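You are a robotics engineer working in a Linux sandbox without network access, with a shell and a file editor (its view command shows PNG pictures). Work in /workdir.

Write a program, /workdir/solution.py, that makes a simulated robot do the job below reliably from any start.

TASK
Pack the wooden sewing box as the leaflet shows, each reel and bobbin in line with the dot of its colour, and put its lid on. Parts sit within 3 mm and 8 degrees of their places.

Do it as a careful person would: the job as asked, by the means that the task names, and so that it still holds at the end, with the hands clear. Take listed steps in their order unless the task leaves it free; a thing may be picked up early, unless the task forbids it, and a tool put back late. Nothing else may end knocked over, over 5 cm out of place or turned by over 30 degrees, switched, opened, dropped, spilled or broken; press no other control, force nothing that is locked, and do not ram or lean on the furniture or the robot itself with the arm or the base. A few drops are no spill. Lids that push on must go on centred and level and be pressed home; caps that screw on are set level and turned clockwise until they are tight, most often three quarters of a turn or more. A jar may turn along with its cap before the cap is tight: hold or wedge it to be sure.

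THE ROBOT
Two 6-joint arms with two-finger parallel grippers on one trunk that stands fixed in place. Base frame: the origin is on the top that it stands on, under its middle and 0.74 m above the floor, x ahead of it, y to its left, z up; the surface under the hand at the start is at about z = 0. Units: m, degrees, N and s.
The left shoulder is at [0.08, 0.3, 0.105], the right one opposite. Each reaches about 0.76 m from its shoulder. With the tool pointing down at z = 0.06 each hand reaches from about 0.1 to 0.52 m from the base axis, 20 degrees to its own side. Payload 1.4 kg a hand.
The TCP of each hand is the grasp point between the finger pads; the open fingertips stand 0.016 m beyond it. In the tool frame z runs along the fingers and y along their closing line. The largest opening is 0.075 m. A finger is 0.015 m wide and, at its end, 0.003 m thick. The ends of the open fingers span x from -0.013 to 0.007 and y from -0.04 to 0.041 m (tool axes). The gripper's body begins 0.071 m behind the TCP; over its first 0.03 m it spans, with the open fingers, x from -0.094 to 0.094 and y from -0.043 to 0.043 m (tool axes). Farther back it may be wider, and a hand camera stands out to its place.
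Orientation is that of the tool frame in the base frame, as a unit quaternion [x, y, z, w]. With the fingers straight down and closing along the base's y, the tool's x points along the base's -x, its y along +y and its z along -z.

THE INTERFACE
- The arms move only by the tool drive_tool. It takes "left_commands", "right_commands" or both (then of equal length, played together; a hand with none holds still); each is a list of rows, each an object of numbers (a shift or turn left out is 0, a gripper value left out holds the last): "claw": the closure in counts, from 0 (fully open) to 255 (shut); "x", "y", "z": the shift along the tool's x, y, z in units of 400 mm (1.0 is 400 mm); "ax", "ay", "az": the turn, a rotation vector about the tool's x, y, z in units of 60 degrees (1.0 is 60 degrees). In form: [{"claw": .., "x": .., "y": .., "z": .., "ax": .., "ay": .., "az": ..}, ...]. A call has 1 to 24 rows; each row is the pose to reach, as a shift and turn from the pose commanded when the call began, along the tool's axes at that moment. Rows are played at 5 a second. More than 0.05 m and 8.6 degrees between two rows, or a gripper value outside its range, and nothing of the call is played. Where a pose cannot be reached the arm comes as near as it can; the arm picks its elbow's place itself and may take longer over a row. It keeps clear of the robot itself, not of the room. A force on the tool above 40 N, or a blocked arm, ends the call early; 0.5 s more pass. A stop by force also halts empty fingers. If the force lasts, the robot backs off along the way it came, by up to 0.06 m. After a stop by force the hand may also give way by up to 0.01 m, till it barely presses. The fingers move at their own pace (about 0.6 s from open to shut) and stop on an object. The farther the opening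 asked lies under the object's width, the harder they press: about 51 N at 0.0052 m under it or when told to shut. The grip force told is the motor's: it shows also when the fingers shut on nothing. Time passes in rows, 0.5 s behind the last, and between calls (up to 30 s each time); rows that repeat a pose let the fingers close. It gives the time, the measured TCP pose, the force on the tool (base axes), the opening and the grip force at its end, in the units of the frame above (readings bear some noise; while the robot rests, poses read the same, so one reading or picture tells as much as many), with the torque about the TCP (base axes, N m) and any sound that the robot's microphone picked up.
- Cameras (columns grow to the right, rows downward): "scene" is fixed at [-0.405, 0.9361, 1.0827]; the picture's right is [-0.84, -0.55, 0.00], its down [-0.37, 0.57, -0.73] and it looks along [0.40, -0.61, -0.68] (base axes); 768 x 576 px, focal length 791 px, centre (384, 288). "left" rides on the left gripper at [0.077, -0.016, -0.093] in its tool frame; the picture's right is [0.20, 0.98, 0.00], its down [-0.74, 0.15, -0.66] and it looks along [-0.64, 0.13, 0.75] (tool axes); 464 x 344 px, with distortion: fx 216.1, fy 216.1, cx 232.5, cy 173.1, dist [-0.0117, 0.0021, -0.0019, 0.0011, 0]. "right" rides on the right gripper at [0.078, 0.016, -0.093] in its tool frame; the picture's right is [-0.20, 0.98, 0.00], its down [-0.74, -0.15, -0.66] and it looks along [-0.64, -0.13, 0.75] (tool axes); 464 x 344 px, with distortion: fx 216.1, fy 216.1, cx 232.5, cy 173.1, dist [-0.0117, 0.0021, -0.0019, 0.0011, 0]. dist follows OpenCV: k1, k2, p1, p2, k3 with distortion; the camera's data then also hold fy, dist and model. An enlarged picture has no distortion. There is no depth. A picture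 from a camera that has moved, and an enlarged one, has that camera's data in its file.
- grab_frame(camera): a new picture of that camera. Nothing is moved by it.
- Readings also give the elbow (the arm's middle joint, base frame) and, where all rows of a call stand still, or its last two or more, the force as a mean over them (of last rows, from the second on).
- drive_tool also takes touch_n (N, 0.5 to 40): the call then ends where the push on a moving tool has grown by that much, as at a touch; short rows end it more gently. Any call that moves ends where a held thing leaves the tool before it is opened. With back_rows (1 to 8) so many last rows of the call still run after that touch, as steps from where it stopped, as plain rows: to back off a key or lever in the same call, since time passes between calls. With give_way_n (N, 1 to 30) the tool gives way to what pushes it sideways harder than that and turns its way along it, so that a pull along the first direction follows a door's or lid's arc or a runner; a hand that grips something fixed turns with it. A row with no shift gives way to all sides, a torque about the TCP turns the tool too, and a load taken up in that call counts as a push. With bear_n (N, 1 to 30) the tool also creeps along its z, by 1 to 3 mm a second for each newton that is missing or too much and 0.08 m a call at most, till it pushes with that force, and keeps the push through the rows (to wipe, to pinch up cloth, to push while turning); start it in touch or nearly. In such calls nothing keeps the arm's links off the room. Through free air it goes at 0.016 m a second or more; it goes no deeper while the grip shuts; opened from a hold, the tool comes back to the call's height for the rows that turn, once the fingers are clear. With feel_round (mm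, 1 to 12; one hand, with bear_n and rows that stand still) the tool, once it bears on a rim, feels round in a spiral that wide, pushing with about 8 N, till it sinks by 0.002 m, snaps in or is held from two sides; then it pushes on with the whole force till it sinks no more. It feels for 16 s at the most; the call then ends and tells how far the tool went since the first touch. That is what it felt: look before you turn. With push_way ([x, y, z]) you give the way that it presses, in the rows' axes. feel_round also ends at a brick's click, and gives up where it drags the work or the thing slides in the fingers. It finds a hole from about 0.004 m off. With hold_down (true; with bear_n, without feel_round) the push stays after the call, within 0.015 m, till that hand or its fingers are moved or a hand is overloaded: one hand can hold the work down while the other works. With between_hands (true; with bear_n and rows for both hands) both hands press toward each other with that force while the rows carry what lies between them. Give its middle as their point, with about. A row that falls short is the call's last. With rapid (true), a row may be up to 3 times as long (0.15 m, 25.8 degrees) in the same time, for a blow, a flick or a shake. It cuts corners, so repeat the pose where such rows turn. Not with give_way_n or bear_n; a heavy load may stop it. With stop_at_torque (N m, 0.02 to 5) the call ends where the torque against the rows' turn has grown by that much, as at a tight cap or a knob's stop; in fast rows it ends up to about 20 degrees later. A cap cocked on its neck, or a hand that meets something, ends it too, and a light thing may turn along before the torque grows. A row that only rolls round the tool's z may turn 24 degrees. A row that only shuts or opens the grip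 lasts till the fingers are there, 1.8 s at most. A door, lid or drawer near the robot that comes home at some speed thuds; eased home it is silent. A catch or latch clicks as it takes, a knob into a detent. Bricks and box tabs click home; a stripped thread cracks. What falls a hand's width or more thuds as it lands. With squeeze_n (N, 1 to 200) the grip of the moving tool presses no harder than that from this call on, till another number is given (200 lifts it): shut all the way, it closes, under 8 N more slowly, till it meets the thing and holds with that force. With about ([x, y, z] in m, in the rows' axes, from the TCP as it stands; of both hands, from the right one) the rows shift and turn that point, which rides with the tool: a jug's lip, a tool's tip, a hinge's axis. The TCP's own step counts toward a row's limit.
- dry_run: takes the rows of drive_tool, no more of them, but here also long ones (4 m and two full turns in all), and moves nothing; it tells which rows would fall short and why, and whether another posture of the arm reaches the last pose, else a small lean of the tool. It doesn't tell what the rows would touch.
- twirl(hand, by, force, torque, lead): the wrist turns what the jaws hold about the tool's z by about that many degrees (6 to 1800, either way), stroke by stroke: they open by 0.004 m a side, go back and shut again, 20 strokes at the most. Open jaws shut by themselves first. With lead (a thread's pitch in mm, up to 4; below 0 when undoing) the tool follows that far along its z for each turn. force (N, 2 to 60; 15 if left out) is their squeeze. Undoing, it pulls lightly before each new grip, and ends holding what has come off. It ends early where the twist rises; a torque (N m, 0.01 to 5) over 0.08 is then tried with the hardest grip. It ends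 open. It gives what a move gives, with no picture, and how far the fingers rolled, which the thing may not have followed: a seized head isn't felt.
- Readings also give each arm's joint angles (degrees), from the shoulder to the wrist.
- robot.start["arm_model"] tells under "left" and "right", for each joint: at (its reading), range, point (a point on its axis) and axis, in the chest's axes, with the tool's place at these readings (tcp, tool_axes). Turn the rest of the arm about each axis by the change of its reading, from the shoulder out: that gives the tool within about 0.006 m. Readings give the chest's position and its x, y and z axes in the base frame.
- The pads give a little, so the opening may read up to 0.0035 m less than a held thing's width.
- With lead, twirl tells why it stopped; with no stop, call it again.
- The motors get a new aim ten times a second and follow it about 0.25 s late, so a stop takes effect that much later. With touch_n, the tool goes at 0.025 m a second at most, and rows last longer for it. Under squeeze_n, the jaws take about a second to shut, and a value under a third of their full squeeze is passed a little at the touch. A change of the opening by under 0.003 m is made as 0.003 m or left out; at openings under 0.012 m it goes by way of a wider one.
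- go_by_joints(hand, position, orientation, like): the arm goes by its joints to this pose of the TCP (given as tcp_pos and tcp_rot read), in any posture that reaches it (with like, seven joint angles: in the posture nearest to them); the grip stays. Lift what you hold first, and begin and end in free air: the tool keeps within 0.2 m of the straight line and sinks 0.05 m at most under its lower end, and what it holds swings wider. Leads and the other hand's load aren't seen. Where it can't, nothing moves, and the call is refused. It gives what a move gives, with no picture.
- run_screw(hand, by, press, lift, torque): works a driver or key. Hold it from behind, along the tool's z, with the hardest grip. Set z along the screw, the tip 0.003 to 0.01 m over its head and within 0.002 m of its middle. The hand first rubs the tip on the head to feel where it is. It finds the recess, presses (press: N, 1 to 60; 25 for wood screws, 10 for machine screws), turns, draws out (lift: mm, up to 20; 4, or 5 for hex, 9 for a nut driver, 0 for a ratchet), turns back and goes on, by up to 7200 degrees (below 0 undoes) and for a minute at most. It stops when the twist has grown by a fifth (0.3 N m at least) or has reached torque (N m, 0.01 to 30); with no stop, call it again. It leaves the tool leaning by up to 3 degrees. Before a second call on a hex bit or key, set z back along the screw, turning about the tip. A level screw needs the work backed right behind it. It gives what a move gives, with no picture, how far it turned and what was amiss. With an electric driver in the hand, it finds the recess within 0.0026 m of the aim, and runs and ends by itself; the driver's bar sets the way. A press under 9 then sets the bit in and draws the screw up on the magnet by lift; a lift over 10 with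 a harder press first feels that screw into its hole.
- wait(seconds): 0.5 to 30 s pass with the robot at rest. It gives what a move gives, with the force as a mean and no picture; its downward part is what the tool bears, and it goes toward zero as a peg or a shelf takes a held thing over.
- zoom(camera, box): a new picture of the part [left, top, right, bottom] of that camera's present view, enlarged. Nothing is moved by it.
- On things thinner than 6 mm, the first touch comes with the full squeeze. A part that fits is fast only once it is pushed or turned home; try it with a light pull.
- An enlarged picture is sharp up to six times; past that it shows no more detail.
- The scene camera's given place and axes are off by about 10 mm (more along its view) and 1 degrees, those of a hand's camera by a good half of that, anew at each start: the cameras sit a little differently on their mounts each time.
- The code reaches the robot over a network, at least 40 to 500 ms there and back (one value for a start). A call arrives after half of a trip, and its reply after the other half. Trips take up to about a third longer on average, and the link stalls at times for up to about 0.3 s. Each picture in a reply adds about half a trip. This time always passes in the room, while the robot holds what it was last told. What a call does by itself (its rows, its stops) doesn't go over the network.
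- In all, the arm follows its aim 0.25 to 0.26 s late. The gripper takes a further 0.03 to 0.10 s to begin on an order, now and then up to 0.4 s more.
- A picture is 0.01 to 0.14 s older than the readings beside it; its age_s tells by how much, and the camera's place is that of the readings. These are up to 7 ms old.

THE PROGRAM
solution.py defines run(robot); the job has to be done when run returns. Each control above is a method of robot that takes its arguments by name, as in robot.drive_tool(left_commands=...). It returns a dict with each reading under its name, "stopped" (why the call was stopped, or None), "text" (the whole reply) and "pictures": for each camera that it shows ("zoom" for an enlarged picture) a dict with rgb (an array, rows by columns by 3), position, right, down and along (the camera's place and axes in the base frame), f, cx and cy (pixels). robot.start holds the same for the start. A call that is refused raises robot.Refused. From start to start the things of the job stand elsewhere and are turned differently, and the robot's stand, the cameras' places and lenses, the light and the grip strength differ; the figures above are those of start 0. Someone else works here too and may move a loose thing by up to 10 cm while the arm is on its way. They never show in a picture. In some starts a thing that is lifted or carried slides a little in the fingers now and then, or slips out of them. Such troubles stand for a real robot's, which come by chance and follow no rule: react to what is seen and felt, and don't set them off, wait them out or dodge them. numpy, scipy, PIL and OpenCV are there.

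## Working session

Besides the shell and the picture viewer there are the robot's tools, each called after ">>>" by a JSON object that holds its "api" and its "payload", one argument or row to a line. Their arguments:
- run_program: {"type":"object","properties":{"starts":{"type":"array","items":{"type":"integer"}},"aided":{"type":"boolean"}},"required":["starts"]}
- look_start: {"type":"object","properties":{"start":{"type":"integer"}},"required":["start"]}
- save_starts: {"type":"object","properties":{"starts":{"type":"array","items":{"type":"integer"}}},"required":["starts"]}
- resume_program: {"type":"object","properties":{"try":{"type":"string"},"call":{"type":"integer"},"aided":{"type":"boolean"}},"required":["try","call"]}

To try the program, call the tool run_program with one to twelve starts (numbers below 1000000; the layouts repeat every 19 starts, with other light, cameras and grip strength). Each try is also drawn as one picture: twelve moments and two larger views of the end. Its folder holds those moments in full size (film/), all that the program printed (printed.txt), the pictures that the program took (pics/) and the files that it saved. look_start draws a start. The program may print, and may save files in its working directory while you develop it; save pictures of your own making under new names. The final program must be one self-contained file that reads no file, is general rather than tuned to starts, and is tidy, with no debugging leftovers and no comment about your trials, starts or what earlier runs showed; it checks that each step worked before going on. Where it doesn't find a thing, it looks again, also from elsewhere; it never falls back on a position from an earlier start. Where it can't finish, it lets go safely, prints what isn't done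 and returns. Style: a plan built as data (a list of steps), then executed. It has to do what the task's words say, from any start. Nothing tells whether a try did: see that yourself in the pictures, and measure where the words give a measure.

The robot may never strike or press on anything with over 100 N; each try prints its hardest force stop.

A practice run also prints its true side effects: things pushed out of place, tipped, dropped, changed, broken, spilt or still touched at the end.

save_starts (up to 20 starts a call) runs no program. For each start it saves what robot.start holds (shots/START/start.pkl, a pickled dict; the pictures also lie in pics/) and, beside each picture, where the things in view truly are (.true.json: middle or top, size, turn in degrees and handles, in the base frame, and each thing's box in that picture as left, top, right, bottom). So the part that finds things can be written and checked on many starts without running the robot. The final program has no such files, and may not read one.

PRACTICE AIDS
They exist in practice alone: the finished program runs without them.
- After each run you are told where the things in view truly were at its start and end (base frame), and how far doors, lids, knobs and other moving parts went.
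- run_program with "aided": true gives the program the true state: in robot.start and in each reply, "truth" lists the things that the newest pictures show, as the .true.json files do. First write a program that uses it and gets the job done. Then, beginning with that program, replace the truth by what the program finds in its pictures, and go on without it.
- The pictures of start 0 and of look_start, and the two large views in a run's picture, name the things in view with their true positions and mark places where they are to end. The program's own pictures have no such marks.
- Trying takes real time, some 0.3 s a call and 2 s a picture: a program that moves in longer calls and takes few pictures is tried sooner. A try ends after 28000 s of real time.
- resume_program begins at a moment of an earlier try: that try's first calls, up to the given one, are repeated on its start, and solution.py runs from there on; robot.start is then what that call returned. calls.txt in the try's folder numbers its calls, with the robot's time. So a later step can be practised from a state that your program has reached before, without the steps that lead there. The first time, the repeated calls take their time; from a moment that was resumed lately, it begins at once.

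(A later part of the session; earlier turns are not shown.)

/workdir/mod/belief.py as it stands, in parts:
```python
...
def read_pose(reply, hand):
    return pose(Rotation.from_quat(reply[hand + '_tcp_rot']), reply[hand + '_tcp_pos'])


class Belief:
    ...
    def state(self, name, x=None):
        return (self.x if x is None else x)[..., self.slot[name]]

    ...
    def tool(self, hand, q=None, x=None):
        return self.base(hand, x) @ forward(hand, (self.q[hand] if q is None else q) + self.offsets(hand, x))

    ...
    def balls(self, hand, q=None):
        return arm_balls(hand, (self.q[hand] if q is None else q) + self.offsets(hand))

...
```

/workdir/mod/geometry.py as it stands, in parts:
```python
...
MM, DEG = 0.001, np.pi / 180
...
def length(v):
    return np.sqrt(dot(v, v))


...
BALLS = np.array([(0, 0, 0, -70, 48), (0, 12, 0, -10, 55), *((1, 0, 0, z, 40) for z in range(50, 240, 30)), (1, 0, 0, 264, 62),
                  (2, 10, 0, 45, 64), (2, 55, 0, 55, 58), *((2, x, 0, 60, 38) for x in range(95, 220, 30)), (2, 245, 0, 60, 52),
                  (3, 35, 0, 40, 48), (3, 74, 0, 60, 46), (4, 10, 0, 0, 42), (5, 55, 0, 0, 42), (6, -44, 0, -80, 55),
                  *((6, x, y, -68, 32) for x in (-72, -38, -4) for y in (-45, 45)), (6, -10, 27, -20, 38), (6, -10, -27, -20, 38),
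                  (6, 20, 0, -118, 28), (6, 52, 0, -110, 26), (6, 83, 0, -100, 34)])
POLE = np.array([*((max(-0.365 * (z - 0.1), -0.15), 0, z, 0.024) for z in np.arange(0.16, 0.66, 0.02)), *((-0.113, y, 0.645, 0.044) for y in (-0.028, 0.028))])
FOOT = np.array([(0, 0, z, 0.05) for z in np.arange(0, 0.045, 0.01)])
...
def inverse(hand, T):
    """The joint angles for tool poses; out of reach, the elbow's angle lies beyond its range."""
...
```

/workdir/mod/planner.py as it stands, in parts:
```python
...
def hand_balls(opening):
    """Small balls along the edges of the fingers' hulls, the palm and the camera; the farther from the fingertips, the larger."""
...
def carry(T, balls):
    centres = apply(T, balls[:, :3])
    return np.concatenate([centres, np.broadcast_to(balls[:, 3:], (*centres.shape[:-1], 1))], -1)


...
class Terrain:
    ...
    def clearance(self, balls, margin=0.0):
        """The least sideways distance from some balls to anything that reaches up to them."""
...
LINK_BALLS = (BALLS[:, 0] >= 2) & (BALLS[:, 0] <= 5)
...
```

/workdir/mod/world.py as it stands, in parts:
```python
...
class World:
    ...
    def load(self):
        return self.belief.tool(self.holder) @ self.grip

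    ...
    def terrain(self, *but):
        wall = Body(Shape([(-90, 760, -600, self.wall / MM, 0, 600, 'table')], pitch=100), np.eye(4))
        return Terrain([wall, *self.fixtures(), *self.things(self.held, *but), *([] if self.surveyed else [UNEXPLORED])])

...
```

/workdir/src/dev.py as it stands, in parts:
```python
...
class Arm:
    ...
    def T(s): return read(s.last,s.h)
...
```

```bash
cd /workdir && cat mod/vision.py && sed -n 1,139p mod/geometry.py | sed -n 70,139p
```

```text
from shapes import *

# ---------------------------------------------------------------- pictures

# What a paint may look like in any light: ramps of hue (degrees), saturation and brightness (1 is a well lit table).
ANY = (-1, -1, 9, 9)
LOOKS = dict(red=((340, 350, 369, 377), (0.12, 0.3, 9, 9), ANY), pink=((275, 300, 348, 358), (0.06, 0.16, 0.52, 0.62), (0.2, 0.3, 9, 9)),
             yellow=((37, 42, 64, 75), (0.3, 0.55, 9, 9), ANY), brass=((24, 31, 50, 58), (0.56, 0.72, 9, 9), (0.1, 0.2, 9, 9)),
             gold=((30, 37, 58, 66), (0.25, 0.5, 9, 9), ANY), blue=((210, 219, 235, 247), (0.13, 0.4, 9, 9), (0.08, 0.15, 9, 9)),
             chalk=((185, 203, 224, 234), (0.1, 0.2, 0.42, 0.55), (0.3, 0.4, 9, 9)), green=((100, 120, 150, 163), (0.15, 0.33, 9, 9), ANY),
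             purple=((245, 257, 290, 305), (0.2, 0.38, 9, 9), ANY), beech=((20, 28, 44, 54), (0.12, 0.25, 0.62, 0.74), (0.15, 0.3, 9, 9)),
             black=(None, (-1, -1, 0.2, 0.4), (-1, -1, 0.36, 0.52)), white=(None, (-1, -1, 0.16, 0.28), (0.25, 0.4, 9, 9)),
             bore=(None, ANY, (-1, -1, 0.48, 0.72)), lid=((8, 17, 42, 50), (0.12, 0.25, 9, 9), ANY))

ALIKE = dict(white=('table', 'paper', 'foot'), black=('grip', 'felt', 'plate'))


def ramp(x, limits):
    a, b, c, d = limits
    return np.clip(np.minimum((x - a) / (b - a + 1e-6), (d - x) / (d - c + 1e-6)), 0, 1)


def camera_pose(picture):
    return pose(Rotation.from_matrix(np.c_[picture['right'], picture['down'], picture['along']]), picture['position'])


def white_balance(rgb):
    """Channel gains that make the light, nearly grey parts of a picture grey."""
    pixels, gain = rgb[::4, ::4].reshape(-1, 3).astype(float), np.ones(3)
    pixels = pixels[(pixels.max(1) < 250) & (pixels.min(1) > 90)]
    for limit in (0.25, 0.12, 0.08):
        grey = pixels[np.ptp(pixels * gain, axis=1) < limit * (pixels * gain).max(1)]
        if len(grey) > 50:
            gain = np.median(grey, 0).mean() / np.median(grey, 0)
    return gain


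def balanced(rgb, gain):
    """A picture with its channel gains applied; a burnt-out channel counts as being as bright as the brightest."""
    image = rgb * gain
    return (image + np.clip((rgb - 240.0) / 12, 0, 1) * (image.max(2, keepdims=True) - image)).astype(np.float32)


def sample(image, uv):
    flat = np.asarray(uv, np.float32).reshape(-1, 2)
    grid = np.vstack([flat, np.zeros((256 - len(flat) % 256, 2), np.float32)]).reshape(-1, 256, 2)
    out = cv2.remap(image, grid, None, cv2.INTER_LINEAR, borderMode=cv2.BORDER_REPLICATE)
    return out.reshape(-1, *image.shape[2:])[:len(flat)].reshape(*np.shape(uv)[:-1], *image.shape[2:])


class View:
    """A pinhole picture; T is the camera's pose (x right, y down, z along)."""

    def __init__(self, name, picture, gain):
        self.name = name
        rgb, self.f, self.c = picture['rgb'], picture['f'], np.array([picture['cx'], picture['cy']]) - 0.5
        if 'dist' in picture:
            rgb = cv2.undistort(rgb, np.array([[self.f, 0, self.c[0]], [0, picture['fy'], self.c[1]], [0, 0, 1]]), np.array(picture['dist']))
        self.rgb = cv2.GaussianBlur(balanced(rgb, gain), (0, 0), 0.6)
        self.T, self.size = camera_pose(picture), np.array(rgb.shape[1::-1])
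        self.hidden, self.maps = np.zeros(rgb.shape[:2], np.uint8), {}

    @property
    def eye(self):
        return self.T[:3, 3]

    def hsv(self):
        bright = max(np.percentile(self.rgb[::6, ::6].max(2), 90), 150)
        return cv2.split(cv2.cvtColor(self.rgb / np.float32(bright), cv2.COLOR_RGB2HSV))

    def likeness(self, paint):
        """How much each pixel looks like a paint, from 0 to 1."""
        if paint not in self.maps:
            (hue, saturation, value), (hues, saturations, values) = self.hsv, LOOKS[paint]
            self.maps[paint] = ramp(saturation, saturations) * ramp(value, values)
            if hues:
                self.maps[paint] *= ramp(np.where(hue < hues[0], hue + 360, hue), hues)
        return self.maps[paint]

    def project(self, points):
        Q = (points - self.eye) @ self.T[:3, :3]
        return Q[..., :2] / np.maximum(Q[..., 2:], MM) * self.f + self.c

    def rays(self, uv):
        return unit(np.concatenate([(uv - self.c) / self.f, np.ones((*uv.shape[:-1], 1))], -1)) @ self.T[:3, :3].T

    def pixels_per_metre(self, point):
        return self.f / max((point - self.eye) @ self.T[:3, Z], 0.02)

    def shows(self, uv, rim=3):
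        u = np.clip(np.round(uv), 0, self.size - 1).astype(int)
        return ((uv > rim) & (uv < self.size - 1 - rim)).all(-1) & (self.hidden[u[..., 1], u[..., 0]] == 0)

    def hide(self, balls):
        for ball in balls[(balls[:, :3] - self.eye) @ self.T[:3, Z] > balls[:, 3]]:
            centre = np.clip(self.project(ball[:3]), -2e4, 2e4).astype(int).tolist()
            cv2.circle(self.hidden, centre, int(ball[3] * self.pixels_per_metre(ball[:3])), 1, -1)

    def covered(self, bodies, grow):
        """The pixels that some bodies cover, grown by so many pixels."""
        mask, k = np.zeros_like(self.hidden), np.ones((2 * int(abs(grow)) + 1,) * 2)
        for hull in (apply(body.T, hull) for body in bodies for hull in body.shape.hulls):
            cv2.fillConvexPoly(mask, cv2.convexHull(np.clip(self.project(hull), -2e4, 2e4).astype(np.int32)), 1)
        return (cv2.dilate if grow > 0 else cv2.erode)(mask, k) > 0

    def rectified(self, image, area, height, step):
        """An image as seen from above, for things at one height; rows run along x, columns along y."""
        x, y = np.meshgrid(np.arange(*area[0], step), np.arange(*area[1], step), indexing='ij')
        points = np.dstack([x, y, np.full(x.shape, height)])
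        uv = self.project(points)
        return sample(image, uv), self.shows(uv), points


class Edges:
    """The edges of some bodies that a view should show, with the step in colour across them."""

    def __init__(self, view, bodies, others, most=1400):
        points, ways = zip(*(body.shape.edges(apply(inv(body.T), view.eye)) for body in bodies))
        P = np.vstack([apply(body.T, p) for body, p in zip(bodies, points)])
        ways = np.vstack([w @ body.T[:3, :3].T for body, w in zip(bodies, ways)])
        uv, far = view.project(P), length(P - view.eye)
        ways = view.project(P + 1e-4 * ways) - uv
        index = np.flatnonzero(view.shows(uv) & (length(ways) * far > 2e-5 * view.f))
        if len(index) > most:
            index = index[np.linspace(0, len(index) - 1, most).astype(int)]
        normal, far = unit(ways[index]) @ [[0, 1], [-1, 0]], far[index]
        probes = uv[index] + np.array([-1.5, -0.15, 0.15, 1.5])[:, None, None] * normal
        depth, who, paint, colour = (a.reshape(4, -1, *a.shape[1:]) for a in cast(view.eye, view.rays(probes).reshape(-1, 3), [*bodies, *others]))
        change = length(np.diff(colour, axis=0))
        good = (change[1] > 30) & (change[0] + change[2] < 0.3 * change[1]) & (np.abs(depth[1:3].min(0) - far) < 1.5 * MM + 3 * far / view.f)
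        self.index, self.P, self.normal, self.step = index[good], P[index[good]], normal[good], (colour[3] - colour[0])[good]
        self.crease = (paint[0] == paint[3])[good]

    def response(self, view, P, reach):
        """How well each place along each edge's normal, half a pixel apart, shows the expected step; shadows may turn a crease round."""
        uv = view.project(P)[:, None] + np.arange(-2 * reach - 2, 2 * reach + 3)[:, None] / 2 * self.normal[:, None]
        along = (self.normal @ [[0, 1], [-1, 0]])[:, None]
        profile = sum(sample(view.rgb, uv + k * along) for k in (-1, 0, 1)) / 3
        change = profile[:, 4:] - profile[:, :-4]
        size, agree = length(change), dot(change, unit(self.step)[:, None])
        agree = np.maximum(agree, -0.9 * agree * self.crease[:, None])
        return np.maximum(agree ** 2 / (size + 1e-6), 0.45 * size) * view.shows(uv[:, 2:-2], 1)

    def offsets(self, view, P, reach):
        """The offset along each normal of the best edge nearby, and a weight for it."""
        R = self.response(view, P, reach + 1)
        s, each = np.arange(R.shape[1]) / 2 - reach - 1, np.arange(len(R))
        peak = np.pad((R[:, 1:-1] >= R[:, :-2]) & (R[:, 1:-1] > R[:, 2:]), ((0, 0), (1, 1)))
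        k = np.clip((peak * R * np.exp(-0.5 * (s / reach) ** 2)).argmax(1), 1, len(s) - 2)
        a, b, c = (R[each, k + i] for i in (-1, 0, 1))
        return s[k] + np.clip(0.25 * (a - c) / (a - 2 * b + c - 1e-6), -0.25, 0.25), peak[each, k] * np.clip((b - 5) / 35, 0, 1)

    def jacobian(self, view, P, pivot):
        """Pixels along each normal for a shift and a turn about pivot."""
        Q = (P - view.eye) @ view.T[:3, :3]
        g = np.c_[self.normal, -(self.normal * Q[:, :2]).sum(1) / Q[:, Z]] * (view.f / Q[:, 2:]) @ view.T[:3, :3].T
        return np.c_[g, np.cross(P - pivot, g)]


def best_twist(score, cov, steps, first, later):
    """A random search for the twist with the best score(twists, stage) under a Gaussian prior; steps are the covariances of its stages."""
    rng, prior, best = np.random.default_rng(0), inv(cov + 1e-14 * np.eye(6)), np.zeros((1, 6))
    for stage, step in enumerate([1.2 * cov, *steps]):
        n = later if stage else first
        tried = np.vstack([best, best[rng.integers(len(best), size=n)] + rng.standard_normal((n, 6)) @ np.linalg.cholesky(step + 1e-14 * np.eye(6)).T])
        merit = score(tried, stage) - 0.005 * dot(tried @ prior, tried)
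        best = tried[np.argsort(-merit)[:max(3, int(later / 10 * 0.02 ** (stage / len(steps))))]]
    return best[0]


class Fit:
    """Moves bodies, all as one, onto their edges in a view, under a Gaussian prior cov on a twist about pivot.
    info and pull are what the picture tells of that twist; score is the share of the edges that it shows."""

    def __init__(self, view, bodies, others, pivot, cov):
        d, prior = np.zeros(6), np.linalg.inv(cov + 1e-14 * np.eye(6))
        self.motion, self.cov, self.score, self.count, edges, rest = np.eye(4), cov, 0.0, 0, None, None
        for reaches in ((), (3, 2), (2, 1.5)):
            M = twist(d, pivot)
            if not reaches or length(view.project(apply(M, rest)) - view.project(edges.P)).max() > 2.5:
                edges = Edges(view, [Body(b.shape, M @ b.T) for b in bodies], others)
                rest = apply(inv(M), edges.P)
            if len(rest) < 12:
                return
            if not reaches:
                d = self.search(view, edges, pivot, cov)
            for reach in reaches:
                P = apply(twist(d, pivot), rest)
                miss, weight = edges.offsets(view, P, int(np.ceil(reach)))
                J, step = edges.jacobian(view, P, pivot + d[:3]), np.zeros(6)
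                for _ in range(4):
                    w = weight / (1 + ((miss - J @ step) / (0.3 * reach)) ** 2) ** 2 / 0.6 ** 2
                    self.info = J.T @ (J * w[:, None])
                    step = np.linalg.solve(self.info + prior, J.T @ (w * miss) - prior @ d)
                d = untwist(twist(step, pivot + d[:3]) @ twist(d, pivot), pivot)
        self.motion, self.cov, self.pull = twist(d, pivot), np.linalg.inv(self.info + prior), (self.info + prior) @ d
        self.score, self.count = float(np.mean((weight > 0.1) & (np.abs(miss - J @ step) < 1))), len(miss)

    @staticmethod
    def search(view, edges, pivot, cov):
        pick = np.unique(np.linspace(0, len(edges.P) - 1, 350).astype(int))
        J = edges.jacobian(view, edges.P, pivot)[pick]
        wide = np.sqrt(np.percentile(dot(J @ cov, J), 90))
        reach = int(np.clip(3 * wide, 4, 70))
        R = edges.response(view, edges.P, reach)[pick]
        R = R * (R >= cv2.dilate(R, np.ones((1, 3))))
        R = (R ** 2 / (R ** 2 + (10 + 0.05 * length(edges.step[pick])[:, None]) ** 2)).astype(np.float32)
        blurs = np.geomspace(np.clip(wide / 2.5, 1, 8), 0.8, int(np.clip(3 + wide, 4, 10)))

        def score(twists, stage):
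            table = np.max([np.exp(-0.5 * r * r) * cv2.dilate(R, np.ones((1, 2 * int(2 * (r + 0.25) * blurs[stage]) + 1))) for r in np.arange(0, 2.4, 0.4)], 0)
            table = np.pad(table, ((0, 0), (1, 1)))
            k = np.clip(twists.astype(np.float32) @ (2 * J.T).astype(np.float32) + (2 * reach + 1.5), 0, 4 * reach + 2).astype(np.int32)
            return table.ravel()[k + np.arange(len(J)) * table.shape[1]].mean(1)

        steps = [inv(3 * inv(cov + 1e-14 * np.eye(6)) + J.T @ J / len(J) / (0.7 * blur) ** 2) for blur in blurs[1:]]
        return best_twist(score, cov, steps, int(np.clip(300 * wide, 400, 4000)), int(np.clip(100 * wide, 150, 700)))


class Patch:
    """Points on a body, with the paints that they should show, and points round it that should not show its colour.
    seen is the share of the body that nothing hides."""

    def __init__(self, view, body, others, colour):
        n, reach = 27, 1.3 * body.shape.radius * view.pixels_per_metre(body.centre)
        uv = view.project(body.centre) + np.dstack(np.meshgrid(*[np.linspace(-reach, reach, n)] * 2)).reshape(-1, 2)
        rays, far = view.rays(uv), length(body.centre - view.eye)
        depth, who, paint, _ = cast(view.eye, rays, [body])
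        behind, _, backdrop, _ = cast(view.eye, rays, others)
        on, shown = who == 0, view.shows(uv, 1)
        near = cv2.dilate(on.reshape(n, n).astype(np.uint8), cv2.getStructuringElement(cv2.MORPH_ELLIPSE, (5, 5))).ravel() > 0
        inside = on & shown & (depth < behind + 4 * MM)
        alike = np.isin(backdrop, [PAINTS.index(p) for p in (colour, *ALIKE.get(colour, ()))])
        around = near & ~on & shown & (behind > far - body.shape.radius) & ~alike
        self.view, self.body, self.seen = view, body, inside.sum() / max(on.sum(), 1)
        points, telling = view.eye + rays * np.where(on, depth, far)[:, None], np.where(alike & (paint == PAINTS.index(colour)), 0.03, 1.0)
        groups = [(PAINTS[p], inside & (paint == p)) for p in np.unique(paint[inside]) if PAINTS[p] in LOOKS]
        weights = np.array([np.sqrt(telling[group].sum()) * (1.6 if name == 'bore' else 1) for name, group in groups])
        self.groups = [(name, points[group], w / max(weights.sum(), 6)) for (name, group), w in zip(groups, weights)]
        if around.any():
            self.groups.append((colour, points[around], -0.8 * around.sum() / (near & ~on).sum()))

    def score(self, twists, stage=None):
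        M, total = twist(twists, self.body.centre), np.zeros(len(twists))
        for paint, P, weight in self.groups:
            total += weight * sample(self.view.likeness(paint), self.view.project(apply(M, P[::1 + len(P) // 60]))).mean(1)
        return total

    def search(self, cov, stages=4):
        d = best_twist(self.score, cov, [cov * 0.16 * 0.38 ** k for k in range(stages - 1)], 60 * stages, 25 * stages)
        return twist(d, self.body.centre) @ self.body.T, self.score(d[None])[0]


class Sighting:
    """Where a view shows a body near a guessed pose: by its edges and, if they are in doubt, by its colours first."""

    def __init__(self, view, body, others, colour, cov):
        self.quality, T = -1.0, body.T
        for attempt in range(3):
            start = Body(body.shape, Patch(view, body, others, colour).search(cov)[0] if attempt == 1 else T)
            fit = Fit(view, [start], others, start.centre, cov * (1, 0.5, 0.25)[attempt])
            found = Body(body.shape, fit.motion @ start.T)
            patch = Patch(view, found, others, colour)
            match = patch.score(np.zeros((1, 6)))[0]
            quality = (match + fit.score) / 2 * min(1, 0.4 + 1.2 * patch.seen)
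            if attempt == 0 or fit.score + 0.3 * match > self.score + 0.3 * self.match + 0.02:
                self.T = T = found.T
                self.cov, self.score, self.match, self.seen, self.quality = fit.cov, fit.score, match, patch.seen, quality
            if self.score > 0.8:
                break


def blobs(view, colour, radius, height, area, known, wooden, most):
    """Places where a patch of a colour, about so wide and so high, is not explained by the known bodies.
    Off the wooden bodies, white only tells by its shadows and its bore."""
    image = view.likeness(colour).copy()
    if colour == 'white':
        fine, value = max(0.8, 0.8 * MM * view.pixels_per_metre(np.r_[np.mean(area, 1), 0])), np.log(view.hsv[2] + 0.1)
        detail = np.abs(cv2.GaussianBlur(value, (0, 0), fine) - cv2.GaussianBlur(value, (0, 0), 2.5 * fine))
        image = np.where(view.covered(wooden, -2), image, np.clip(detail / 0.04 - 0.2, 0, 1) * ~view.covered([*wooden, *known], 3 * fine))
    image[view.covered(known, 1)] = 0
    step = 1.5 * MM
    image, shown, points = view.rectified(image, area, height, step)
    image = cv2.GaussianBlur(image * shown, (0, 0), 0.6 * radius / step) - cv2.GaussianBlur(image * shown, (0, 0), 1.6 * radius / step)
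    peaks = (image > 0.08) & shown & (image >= cv2.dilate(image, np.ones((int(1.5 * radius / step) * 2 + 1,) * 2)))
    return points[peaks][np.argsort(-image[peaks])[:most]]


def rectangles(view, half, height, area, most):
    """The likeliest poses of a wooden rectangle with these half sides that lies level at this height."""
    step = 2.5 * MM
    blur = max(0.5, 0.4 * step * view.pixels_per_metre(np.r_[np.mean(area, 1), 0]))
    image, shown, points = view.rectified(cv2.GaussianBlur(np.dstack([view.rgb, view.likeness('lid')]), (0, 0), blur), area, height, step)
    wood = cv2.dilate(image[..., 3], np.ones((3, 3))) * cv2.erode(shown.astype(np.uint8), np.ones((3, 3)))
    gradient = np.stack([cv2.Sobel(np.log(image[..., :3] + 20), -1, *order) / 8 for order in ((0, 1), (1, 0))], -1)
    gradient = np.take_along_axis(gradient, length(gradient).argmax(2)[..., None, None], 2)[:, :, 0]
    gradient = (gradient * (wood / (length(gradient) + 0.04))[..., None]).astype(np.float32)
    n, middle, found = int(np.hypot(*shown.shape)), np.array(shown.shape) / 2, []
    a, b = np.round(np.array(half) / step).astype(int)
    for yaw in np.arange(0, 180, 2.5) * DEG:
        R = turn(Z, yaw)[:2, :2]
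        back = np.c_[R, middle - R @ (n / 2, n / 2)]
        along, across = np.moveaxis(np.abs(cv2.warpAffine(gradient, back[::-1][:, [1, 0, 2]], (n, n), flags=cv2.WARP_INVERSE_MAP | cv2.INTER_LINEAR)
                                           @ R.astype(np.float32)), 2, 0)
        ends, sides = cv2.blur(np.maximum(along - 2 * across, 0), (2 * b + 1, 2)), cv2.blur(np.maximum(across - 2 * along, 0), (2, 2 * a + 1))
        total = sum(np.roll(np.sqrt(np.abs(line) + 0.02), k * s, axis) for line, k, axis in ((ends, a, 0), (sides, b, 1)) for s in (-1, 1))
        for _ in range(3):
            i, j = np.unravel_index(total.argmax(), total.shape)
            found.append((total[i, j], points[0, 0, :2] + back @ (i - 0.5, j - 0.5, 1) * step, yaw))
            total[max(i - 6, 0):i + 7, max(j - 6, 0):j + 7] = 0
    kept = []
    for _, place, yaw in sorted(found, key=lambda f: -f[0]):
        if all(length(place - p) > 0.015 or abs(np.sin(yaw - w)) > 0.12 for p, w in kept):
            kept.append((place, yaw))
    return [shift(*place) @ turn(Z, yaw) for place, yaw in kept[:most]]
def untwist(T, pivot):
    return np.concatenate([apply(T, pivot) - pivot, Rotation.from_matrix(T[..., :3, :3]).as_rotvec()], -1)


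def alike(A, B, apart, askew):
    d = untwist(A @ inv(B), B[:3, 3])
    return length(d[:3]) < apart and length(d[3:]) < askew


def spread(mm, degrees):
    """The covariance of a twist."""
    return np.diag(np.r_[np.broadcast_to(mm, 3) * MM, np.broadcast_to(degrees, 3) * DEG] ** 2)


# ---------------------------------------------------------------- the arms' build

SIDE = {'left': 1, 'right': -1}
SHOULDER = {hand: np.array([0.06, 0.3 * side, 0.105]) for hand, side in SIDE.items()}
LOWEST, HIGHEST = np.array([[-148, -88, 2, -88, -88, -118], [148, 118, 175, 88, 88, 118]]) * DEG
UPPER_ARM, FOREARM, FOREARM_RISE, WRIST = 0.264, 0.245, 0.06, 0.074
FLANGE = shift(0.1663, 0, -0.044) @ turn(Y, 90 * DEG)
LINKS = ((np.eye(4), Z), (shift(0.02), Y), (shift(z=UPPER_ARM) @ turn(Y, -90 * DEG), Y),
         (shift(FOREARM, 0, FOREARM_RISE), Y), (shift(WRIST), Z), (np.eye(4), X))
# Balls that enclose an arm: link, x, y, z, radius (mm). Link 6 is the tool.
BALLS = np.array([(0, 0, 0, -70, 48), (0, 12, 0, -10, 55), *((1, 0, 0, z, 40) for z in range(50, 240, 30)), (1, 0, 0, 264, 62),
                  (2, 10, 0, 45, 64), (2, 55, 0, 55, 58), *((2, x, 0, 60, 38) for x in range(95, 220, 30)), (2, 245, 0, 60, 52),
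                  (3, 35, 0, 40, 48), (3, 74, 0, 60, 46), (4, 10, 0, 0, 42), (5, 55, 0, 0, 42), (6, -44, 0, -80, 55),
                  *((6, x, y, -68, 32) for x in (-72, -38, -4) for y in (-45, 45)), (6, -10, 27, -20, 38), (6, -10, -27, -20, 38),
                  (6, 20, 0, -118, 28), (6, 52, 0, -110, 26), (6, 83, 0, -100, 34)])
POLE = np.array([*((max(-0.365 * (z - 0.1), -0.15), 0, z, 0.024) for z in np.arange(0.16, 0.66, 0.02)), *((-0.113, y, 0.645, 0.044) for y in (-0.028, 0.028))])
FOOT = np.array([(0, 0, z, 0.05) for z in np.arange(0, 0.045, 0.01)])


def link_poses(hand, q):
    poses, T = [], shift(*SHOULDER[hand])
    for i, (offset, axis) in enumerate(LINKS):
        T = T @ offset @ turn(axis, q[..., i])
        poses.append(T)
    return np.stack([*poses, T @ FLANGE], -3)


def forward(hand, q):
    return link_poses(hand, q)[..., -1, :, :]


def arm_balls(hand, q):
    T = link_poses(hand, q)[..., BALLS[:, 0], :3, :]
    centres = (T[..., :3] @ (BALLS[:, 1:4, None] * MM))[..., 0] + T[..., 3]
    return np.concatenate([centres, np.broadcast_to(BALLS[:, 4:] * MM, (*centres.shape[:-1], 1))], -1)


def inverse(hand, T):
    """The joint angles for tool poses; out of reach, the elbow's angle lies beyond its range."""
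    T = shift(*-SHOULDER[hand]) @ T @ inv(FLANGE)
    base = np.arctan2(T[..., Y, 3], T[..., X, 3])
    T = turn(Z, -base) @ T
    pitch = np.arctan2(-T[..., Z, X], T[..., X, X])
    out, up = T[..., X, 3] - 0.02 - WRIST * np.cos(pitch), T[..., Z, 3] + WRIST * np.sin(pitch)
    fore = np.hypot(FOREARM, FOREARM_RISE)
    cosine = (out ** 2 + up ** 2 - UPPER_ARM ** 2 - fore ** 2) / (2 * UPPER_ARM * fore)
    bend = np.arccos(np.clip(cosine, -1, 1))
    shoulder = np.arctan2(out, up) - np.arctan2(fore * np.sin(bend), UPPER_ARM + fore * np.cos(bend))
    elbow = bend + np.arctan2(FOREARM_RISE, FOREARM)
    return np.stack([base, shoulder, np.where(cosine < 1, elbow, -1.0), pitch - shoulder - elbow + np.pi / 2,
                     np.arcsin(np.clip(T[..., Y, X], -1, 1)), np.arctan2(-T[..., Y, Z], T[..., Y, Y])], -1)


def joint_room(q):
    """How far the joints are from their stops, and the elbow from being stretched."""
    return np.minimum(np.minimum(q - LOWEST, HIGHEST - q).min(-1), (q[..., 2] - 28 * DEG) / 2)
```

```bash
cd /workdir && ls runs | tail -12; grep -v DRY runs/034_start1022/dev.txt | awk '/^white bobbin/{f=1} f' | head -40 | cut -c1-220
```

```text
033_start1007
033_start1008
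033_start1011
033_start1039
034_start1004
034_start1008
034_start1018
034_start1021
034_start1022
034_start1025
034_start1036
034_start1039
white bobbin 387 563 659
  LAG [ 0.1  3.3  1.9 -1.1  1.4 -0.3] [-1.1  6.4  6.4]
TROUBLE the left arm did not get there 391
  landmark 0.88
white bobbin 392 572 666
  LAG [-0.1  3.3  1.4 -1.2  1.   0.2] [0.4 5.9 8.8]
TROUBLE the left arm did not get there 396
  landmark 0.87
white bobbin 397 577 672
  LAG [-0.6  3.   1.3 -1.2  2.  -0.5] [ 2.2  6.8 11.5]
TROUBLE the left arm did not get there 401
  landmark 0.88
white bobbin 402 583 677
  no way
  LAG [-0.4  3.1  1.4 -1.2  1.9 -0.5] [1.3 4.1 9.4]
TROUBLE the left arm did not get there 410
  landmark 0.89
white bobbin 411 590 685
  LAG [-0.2  3.9  0.6 -0.5  0.9 -0.2] [ 1.2  6.1 10.9]
TROUBLE the left arm did not get there 415
  landmark 0.88
white bobbin 416 595 692
  LAG [-0.4  3.8  0.7 -0.8  1.6 -0.4] [ 1.8  3.2 13.3]
TROUBLE the left arm did not get there 420
  landmark 0.88
white bobbin 421 600 697
  LAG [-0.5  3.2  1.1 -1.5  2.6 -0.8] [ 0.5  6.8 10.8]
TROUBLE the left arm did not get there 425
  landmark 0.89
white bobbin 426 606 702
  LAG [-0.4  3.6  0.5 -0.5  1.7 -0.4] [0.6 4.9 7.6]
TROUBLE the left arm did not get there 430
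  landmark 0.88
white bobbin 431 611 708
  LAG [-0.4  3.4  0.8 -0.7  1.6 -0.5] [ 0.5  9.  10.4]
TROUBLE the left arm did not get there 435
  landmark 0.88
white bobbin 436 616 713
  LAG [-0.5  3.4  0.8 -1.   2.  -0.4] [1.3 5.5 9.5]
TROUBLE the left arm did not get there 440
```

```bash
cd /workdir && ls runs/034_start1022 | grep -v '^d0' | head -50; ls runs/034_start1022/film; sed -n 385,402p runs/034_start1022/calls.txt | cut -c1-200; ls runs/034_start1022/pics | tail -20; cat st.py; grep -n "STAND\|POSTS" mod/shapes.py
```

```text
calls.txt
dev.txt
film
film.png
log.pkl
pics
printed.txt
solution.py
start.pkl
state130.pkl
state174.pkl
state205.pkl
state229.pkl
state263.pkl
state294.pkl
state323.pkl
state355.pkl
state387.pkl
state47.pkl
state95.pkl
00_0s.png
01_23s.png
02_55s.png
03_99s.png
04_124s.png
05_158s.png
06_212s.png
07_267s.png
08_334s.png
09_415s.png
10_545s.png
11_638s.png
385 563.0 s drive_tool
386 563.0 s grab_frame
387 563.2 s zoom
388 564.6 s dry_run
389 569.8 s drive_tool
390 570.9 s drive_tool
391 572.1 s drive_tool
392 572.1 s zoom
393 573.4 s dry_run
394 575.0 s drive_tool
395 576.1 s drive_tool
396 577.3 s drive_tool
397 577.4 s zoom
398 578.8 s dry_run
399 580.4 s drive_tool
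400 581.5 s drive_tool
401 582.7 s drive_tool
402 582.8 s zoom
445_zoom.json
445_zoom.png
454_zoom.json
454_zoom.png
459_zoom.json
459_zoom.png
464_zoom.json
464_zoom.png
470_zoom.json
470_zoom.png
475_zoom.json
475_zoom.png
480_zoom.json
480_zoom.png
485_zoom.json
485_zoom.png
490_zoom.json
490_zoom.png
495_zoom.json
495_zoom.png
import sys,pickle,time; sys.path.insert(0,'/workdir/mod')
from job import *
import dev as D
def state(run,n):
    class R: start=pickle.load(open(f'/workdir/runs/{run}/start.pkl','rb'))
    j=Job(R());D.restore(j,f'/workdir/runs/{run}/state{n}.pkl');return j
189:STAND = Body(Shape([(24.6, 94.8, 200.7 * s, 400 * s, 0, 2, 'plate') for s in (-1, 1)], [(0, 0, 0, 44, 50, 50, 0, 'foot')]), np.eye(4))
190:POSTS = Body(Shape(rounds=[(0, 0, 44, 68, 43, 43, 0, 'grip'), (0, 0, 68, 108, 34, 30, 0, 'grip'), (-10, 0, 108, 175, 26, 26, 0, 'grip'),
```

View /workdir/runs/034_start1022/film.png

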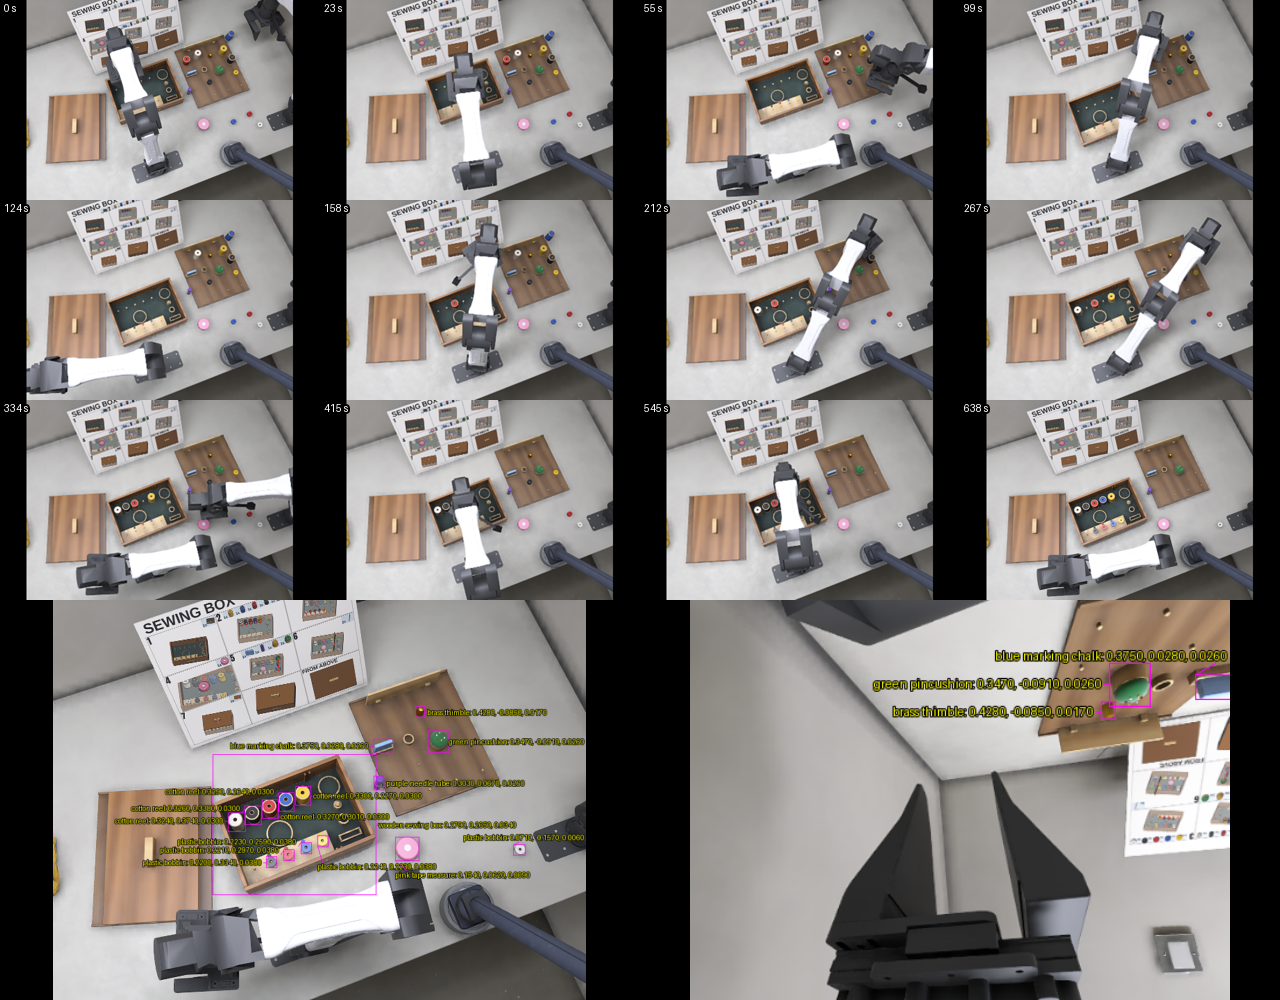

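```bash
cd /workdir && export OMP_NUM_THREADS=1 && sed -n 186,196p mod/shapes.py; cat mod/belief.py; cat mod/dev.py; cat > t1.py <<'E'
from st import *
np.set_printoptions(precision=1,suppress=True,linewidth=200)
j=state('034_start1022',387)
log=pickle.load(open('runs/034_start1022/log.pkl','rb'))
print(type(log),len(log))
e=log[388]
print(type(e), [type(x) for x in e] if isinstance(e,(list,tuple)) else e.keys())
E
python t1.py
```

```text
LEAFLET = Shape([*((*strip, -210, 210, -2, 0, 'paper') for strip in itertools.pairwise([*range(0, 81, 9), *range(81, 298, 27)])),
                 (14, 81, -186, -86, 0, 0.2, 'ink')], pitch=4)
TABLE = Body(Shape([(-55, 800, -900, 1200, -30, 0, 'table')], pitch=100), np.eye(4))
STAND = Body(Shape([(24.6, 94.8, 200.7 * s, 400 * s, 0, 2, 'plate') for s in (-1, 1)], [(0, 0, 0, 44, 50, 50, 0, 'foot')]), np.eye(4))
POSTS = Body(Shape(rounds=[(0, 0, 44, 68, 43, 43, 0, 'grip'), (0, 0, 68, 108, 34, 30, 0, 'grip'), (-10, 0, 108, 175, 26, 26, 0, 'grip'),
                           *((60, 300 * s, 2, 140, 42, 42, 0, 'grip') for s in (-1, 1))]), np.eye(4))

# A finger's sections along the tool's z: z, back, front, thickness (mm).
FINGER = np.array([(16, -4.8, 4.7, 1.1), (13.4, -8.1, 7, 1.9), (-6.7, -23.9, 6.8, 5.4), (-20, -32.3, 8.2, 7.8),
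                   (-42, -47, 9.1, 16.1), (-53, -60, 10, 22.5), (-61, -88, 11, 27.5), (-72, -88, 11, 27.5)])
PALM = Shape([(-94, 8, -43, 43, -95, -70, 'grip')], pitch=20)
from vision import *

# ---------------------------------------------------------------- where the cameras and hands truly are


def read_pose(reply, hand):
    return pose(Rotation.from_quat(reply[hand + '_tcp_rot']), reply[hand + '_tcp_pos'])


class Belief:
    """A Kalman filter over what the readings leave open: the cameras' mounts, the arms' bases, their joints' zeros and
    play, and the places of the box and the board, which serve as landmarks. Joint angles are always those of the motors."""

    PLAY, MEMORY = 0.25 * DEG, 25 * DEG

    def __init__(self, start):
        priors = {'scene': spread(13, 1.1), 'box': spread(0, 0), 'board': spread(0, 0)}
        self.origin, self.q, self.shunned = {'scene': camera_pose(start['pictures']['scene'])}, {}, {hand: [] for hand in SIDE}
        for hand in SIDE:
            self.origin[hand] = inv(read_pose(start, hand)) @ camera_pose(start['pictures'][hand])
            self.q[hand] = inverse(hand, read_pose(start, hand))
            priors |= {hand: spread((5, 5, 8), 0.6), (hand, 'base'): spread(3, 0.15), (hand, 'zeros'): np.eye(6) * (1.7 * DEG) ** 2,
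                       (hand, 'play'): np.eye(6) * self.PLAY ** 2}
        self.slot = {name: slice(6 * i, 6 * i + 6) for i, name in enumerate(priors)}
        self.x, self.P = np.zeros(6 * len(priors)), block_diag(*priors.values())

    def state(self, name, x=None):
        return (self.x if x is None else x)[..., self.slot[name]]

    def place(self, name, x=None):
        """The pose of a landmark or of the scene camera, or that of a hand's camera on its tool."""
        return self.origin[name] @ twist(self.state(name, x), np.zeros(3))

    def base(self, hand, x=None):
        return twist(self.state((hand, 'base'), x), SHOULDER[hand])

    def offsets(self, hand, x=None):
        return self.state((hand, 'zeros'), x) + self.state((hand, 'play'), x)

    def tool(self, hand, q=None, x=None):
        return self.base(hand, x) @ forward(hand, (self.q[hand] if q is None else q) + self.offsets(hand, x))

    def joints(self, hand, T):
        return inverse(hand, inv(self.base(hand)) @ T) - self.offsets(hand)

    def balls(self, hand, q=None):
        return arm_balls(hand, (self.q[hand] if q is None else q) + self.offsets(hand))

    def camera(self, name, x=None):
        return self.tool(name, x=x) @ self.place(name, x) if name in SIDE else self.place(name, x)

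    def frame(self, view):
        """Gives a view its camera's pose, and masks what the robot hides in it."""
        view.T, view.hidden[:] = self.camera(view.name), 0
        view.hide(np.vstack([POLE, *(self.balls(hand)[1:] for hand in SIDE if hand != view.name)]))

    def loosen(self, name, cov, keep=1.0):
        s = self.slot[name]
        self.x[s] *= keep
        self.P[s] *= keep
        self.P[:, s] *= keep
        self.P[s, s] += cov

    def moved(self, hand, q, shaken=0.0):
        way = length(q - self.q[hand])
        keep = np.exp(-way / self.MEMORY - 0.12 * (way > 0.05 * DEG) - shaken)
        self.loosen((hand, 'play'), np.eye(6) * (1 - keep ** 2) * self.PLAY ** 2, keep)
        self.q[hand] = q

    def put(self, name, T, cov):
        self.origin[name] = T
        self.loosen(name, cov, 0.0)

    def doubt(self, view, place, pivot):
        """How a thing at place(x) would seem to move in a view for a change of the state, and the covariance of that."""
        tried = self.x + 1e-5 * np.eye(len(self.x))
        H = untwist(self.camera(view.name) @ inv(self.camera(view.name, tried)) @ place(tried) @ inv(place(self.x)), pivot).T / 1e-5
        return H, H @ self.P @ H.T

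    def learn(self, view, place, bodies, others, least=0.45, noise=spread(0.15, 0.06)):
        """Fits bodies that ride on place(x) in a view and, if enough of their edges show, takes that in."""
        view.T, pivot = self.camera(view.name), np.mean([body.centre for body in bodies], 0)
        H, S = self.doubt(view, place, pivot)
        S = S + noise
        fit = Fit(view, bodies, others, pivot, S)
        if fit.score >= least and fit.count >= 40:
            K = self.P @ H.T @ inv(np.eye(6) + fit.info @ S)
            self.x = self.x + K @ fit.pull
            self.P -= K @ fit.info @ H @ self.P
            self.P = (self.P + self.P.T) / 2
            view.T = self.camera(view.name)
        return fit
from shapes import *
import time,pickle,copy,os
np.set_printoptions(precision=1,suppress=True,linewidth=200)
T0=time.time();RESUME=None
def clock(): return round(time.time()-T0)
def dev(*a,**k):
    with open('dev.txt','a') as f: print(*a,file=f,**k)
def keep(w,name):
    d=dict(x=w.belief.__dict__,arms={h:{k:v for k,v in a.__dict__.items() if k not in('robot','belief')} for h,a in w.arms.items()},
           parts={n:(p.T,p.packed,p.lost,p.tries) for n,p in w.parts.items()},held=w.held and w.held.name,props={k:b.T for k,b in w.props.items()},
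           lens={k:(v.f,v.c) for k,v in w.lens.items()},
           **{k:getattr(w,k) for k in ('gain','wall','dots','surveyed','holder','width','perch','grip','first_grip')})
    pickle.dump(d,open(f'{name}.pkl','wb'))
def restore(w,path):
    d=pickle.load(open(path,'rb'));w.belief.__dict__.update(d['x'])
    for h,a in d['arms'].items(): w.arms[h].__dict__.update(a)
    for n,v in d['parts'].items(): p=w.parts[n];p.T,p.packed,p.lost,p.tries=v;p.tries=0
    for k in ('gain','wall','dots','surveyed','holder','width','perch','grip','first_grip'): setattr(w,k,d[k])
    for k,(f,c) in d['lens'].items(): w.lens[k].f,w.lens[k].c=f,c
    w.held=d['held'] and w.parts[d['held']];w.landmarks=dict(box=box_shape(w.threads()),board=BOARD);w.props={k:Body(LEAFLET if k=='leaflet' else LID_BOARD,T) for k,T in d['props'].items()}
def resume(job,left):
    if RESUME:
        run,n=RESUME
        if 'scene' in job.robot.start['pictures']: pass
        restore(job,f'/workdir/runs/{run}/state{n}.pkl');job.robot.n=n
        return left[3:]
    return [s for s in left if not s.parts or not ONLY or any(k in p for k in ONLY for p in s.parts)]
BIAS=np.zeros(3)
ONLY=()
class Counted:
    """numbers the calls like calls.txt"""
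    def __init__(s,r,n=0):
        s.r,s.n,s.start,s.Refused,s.t,s.truth=r,n,r.start,r.Refused,0,None
        if RESUME: s.start=pickle.load(open(f'/workdir/runs/{RESUME[0]}/start.pkl','rb'))
        pickle.dump(dict(s.start),open('start.pkl','wb'))
    def __getattr__(s,k):
        def f(**a):
            s.n+=1;o=getattr(s.r,k)(**a);s.t=o.get('time',s.t)
            if k in('drive_tool','wait'):
                with open('log.pkl','ab') as fl: pickle.dump((s.n,a,{x:y for x,y in o.items() if x not in('pictures','truth')}),fl)
            if k in('zoom','grab_frame'):
                s.truth=o.get('truth')
                for t in s.truth or ():
                    if 'sewing box' in t['name'] and 'lid' not in t['name']: s.box=t
            return o
        return f
def true_off(w,view,part,T):
    """true minus believed centre, relative to the box"""
    b=w.robot.__dict__.get('box');ts=[t for t in view.truth or () if part.name.split()[-1] in t['name']]
    if not b or not ts: return ''
    B=w.belief.place('box');Bt=shift(*b['centre'][:2])@turn(Z,np.arctan2(B[1,0],B[0,0]) if abs((np.arctan2(B[1,0],B[0,0])/DEG-b['yaw']+90)%180-90)<1.2 else b['yaw']*DEG)
    c=apply(Bt@inv(B)@T,part.kind.shape.centre);t=min(ts,key=lambda t:length(c-t['centre']))
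    return f"TRUE {(t['centre']-c)/MM} t{t['tilt']}"
def dump(w,view,part,T,tag):
    v={k:x for k,x in view.__dict__.items() if k not in('hsv','maps')};v['rgb']=cv2.imencode('.png',np.clip(np.round(view.rgb),0,255).astype(np.uint8))[1];v['hidden']=cv2.imencode('.png',view.hidden)[1]
    w.things();st=dict(parts={n:p.T for n,p in w.parts.items() if p.T is not None},box=w.belief.place('box'),board=w.belief.place('board'),leaflet=w.props['leaflet'].T,threads=w.threads())
    pickle.dump((v,part.name,T,st),open(f'd{w.robot.n:04d}_{tag}_{part.name.replace(" ","_")}.pkl','wb'))
<class 'tuple'> 3Traceback (most recent call last):
  File "/workdir/t1.py", line 6, in <module>
    e=log[388]
      ~~~^^^^^
IndexError: tuple index out of range
```

```bash
cd /workdir && export OMP_NUM_THREADS=1 && cat > t1.py <<'E'
from st import *
j=state('034_start1022',387)
f=open('runs/034_start1022/log.pkl','rb');L={}
while True:
    try: n,a,o=pickle.load(f);L[n]=(a,o)
    except EOFError: break
b=j.belief
for n in (389,394,399,408,413,418,423):
    a,o=L[n]
    q=inverse('left',read_pose(o,'left'));qr=inverse('right',read_pose(o,'right'))
    arm=b.balls('left',q);T=b.tool('left',q)
    print(n,q/DEG,T[:3,3]/MM,o['left_contact_force'],o['left_torque'],o['text'].split('time:')[0][:100])
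    for nm,oth in (('right',b.balls('right',qr)),('pole',POLE),('foot',FOOT)):
        d=length(arm[:,None,:3]-oth[None,:,:3])-arm[:,3:]-oth[:,3]
        i,k=np.unravel_index(d.argmin(),d.shape);print('   ',nm,round(d.min()/MM,1),BALLS[i],arm[i]/MM,oth[k]/MM)
    t=j.terrain();print('   terrain',t.clearance(arm[LINK_BALLS][:,None])/MM, t.clearance(carry(T,hand_balls(0.075)))/MM)
    F=np.array(o['left_contact_force']);M=np.array(o['left_torque']);print('   line of action', (np.cross(F,M)/(F@F)+T[:3,3])/MM)
E
python t1.py; ls runs/034_start1022/pics | grep -E '^(39[0-9]|40[0-9])'
```

```text
389 [ -74.2   34.1   77.8   64.2  -20.8 -101.6] [  68.8 -164.    71.5] [-1.1, 6.4, 6.4] [-0.23, -0.17, 0.14] 
    right 31.9 [  6 -10 -27 -20  38] [ 107.6 -180.5   92.9   38. ] [  72.  -300.2   95.    55. ]
    pole 99.7 [  6  -4  45 -68  32] [  88.8 -106.3  133.8   32. ] [-21.9   0.  160.   24. ]
    foot 76.3 [  6 -10  27 -20  38] [  86.9 -130.8   88.4   38. ] [ 0.  0. 40. 50.]
   terrain [63.5 69.5 89.5 89.5 89.5 89.5 89.5 75.5 79.5 81.5 85.5 85.5] 47.33200175833702
   line of action [  92.7 -179.9   91.5]
394 [ -73.9   34.    78.1   64.   -20.4 -102.2] [  71.7 -163.4   70.3] [0.4, 5.9, 8.8] [-0.35, -0.17, 0.09] 
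    right 33.7 [  6 -10 -27 -20  38] [ 110.6 -179.6   91.7   38. ] [  72.  -300.2   95.    55. ]
    pole 100.9 [  6  -4  45 -68  32] [  90.6 -105.9  132.9   32. ] [-21.9   0.  160.   24. ]
    foot 76.8 [  6 -10  27 -20  38] [  89.2 -130.2   87.3   38. ] [ 0.  0. 40. 50.]
   terrain [63.5 69.5 89.5 89.5 89.5 89.5 89.5 75.5 79.5 81.5 85.5 85.5] 49.33199836087227
   line of action [  89.7 -191.1   88.1]
399 [ -73.5   34.2   78.2   64.1  -21.4 -101.4] [  72.9 -162.5   69.6] [2.2, 6.8, 11.5] [-0.45, -0.19, 0.21] 
    right 34.9 [  6 -10 -27 -20  38] [ 111.9 -178.8   90.6   38. ] [  72.  -300.2   95.    55. ]
    pole 102.1 [  6  -4  45 -68  32] [  93.  -104.9  131.9   32. ] [-21.9   0.  160.   24. ]
    foot 76.6 [  6 -10  27 -20  38] [  90.8 -129.3   86.4   38. ] [ 0.  0. 40. 50.]
   terrain [63.5 69.5 89.5 89.5 89.5 89.5 89.5 75.5 79.5 81.5 85.5 85.5] 50.956000387430194
   line of action [  92.6 -193.2   84. ]
408 [ -73.6   34.2   78.2   64.   -21.3 -101.5] [  72.3 -162.9   70.1] [1.3, 4.1, 9.4] [-0.29, -0.19, 0.15] 
    right 34.3 [  6 -10 -27 -20  38] [ 111.2 -179.2   91.2   38. ] [  72.  -300.2   95.    55. ]
    pole 101.7 [  6  -4  45 -68  32] [  92.3 -105.2  132.4   32. ] [-21.9   0.  160.   24. ]
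    foot 76.8 [  6 -10  27 -20  38] [  90.2 -129.7   86.9   38. ] [ 0.  0. 40. 50.]
   terrain [63.5 69.5 89.5 89.5 89.5 89.5 89.5 75.5 79.5 81.5 85.5 85.5] 50.83200140070915
   line of action [  94.7 -190.2   78.9]
413 [ -76.    33.7   76.6   65.9  -14.3 -103.7] [  71.7 -162.7   70.1] [1.2, 6.1, 10.9] [-0.39, -0.18, 0.17] 
    right 21.3 [ 3 74  0 60 46] [ 170.3 -174.4  231.7   46. ] [ 134.3 -259.   269.2   32. ]
    pole 97.0 [  6  -4  45 -68  32] [  84.4 -107.1  134.6   32. ] [-21.9   0.  160.   24. ]
    foot 76.1 [  6 -10  27 -20  38] [  87.7 -129.9   88.4   38. ] [ 0.  0. 40. 50.]
   terrain [63.5 69.5 89.5 89.5 89.5 89.5 89.5 75.5 79.5 81.5 85.5 85.5] 45.20799871850014
   line of action [  90.7 -191.    83.8]
418 [ -75.8   33.8   76.5   66.1  -15.  -103.6] [  71.1 -162.2   70.5] [1.8, 3.2, 13.3] [-0.37, -0.22, 0.18] 
    right 22.3 [ 3 74  0 60 46] [ 171.8 -174.2  231.    46. ] [ 134.3 -259.   269.2   32. ]
    pole 96.8 [  6  -4  45 -68  32] [  84.6 -106.7  135.1   32. ] [-21.9   0.  160.   24. ]
    foot 75.6 [  6 -10  27 -20  38] [  87.3 -129.5   88.8   38. ] [ 0.  0. 40. 50.]
   terrain [63.5 69.5 89.5 89.5 89.5 89.5 89.5 75.5 79.5 81.5 85.5 85.5] 46.708001758337026
   line of action [  89.5 -189.8   74.6]
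423 [ -73.5   34.1   78.5   64.4  -22.  -101.2] [  70.6 -160.6   70.1] [0.5, 6.8, 10.8] [-0.4, -0.22, 0.18] 
    right 35.8 [  6 -10 -27 -20  38] [ 109.7 -177.1   90.8   38. ] [  72.  -300.2   95.    55. ]
    pole 99.9 [  6  -4  45 -68  32] [  91.6 -103.2  132.6   32. ] [-21.9   0.  160.   24. ]
    foot 74.3 [  6 -10  27 -20  38] [  88.8 -127.4   87.1   38. ] [ 0.  0. 40. 50.]
   terrain [63.5 69.5 89.5 89.5 89.5 89.5 89.5 75.5 79.5 81.5 85.5 85.5] 51.456001400709155
   line of action [  92.7 -187.6   86.1]
394_left.json
394_left.png
395_zoom.json
395_zoom.png
401_left.json
401_left.png
402_zoom.json
402_zoom.png
408_zoom.json
408_zoom.png
```

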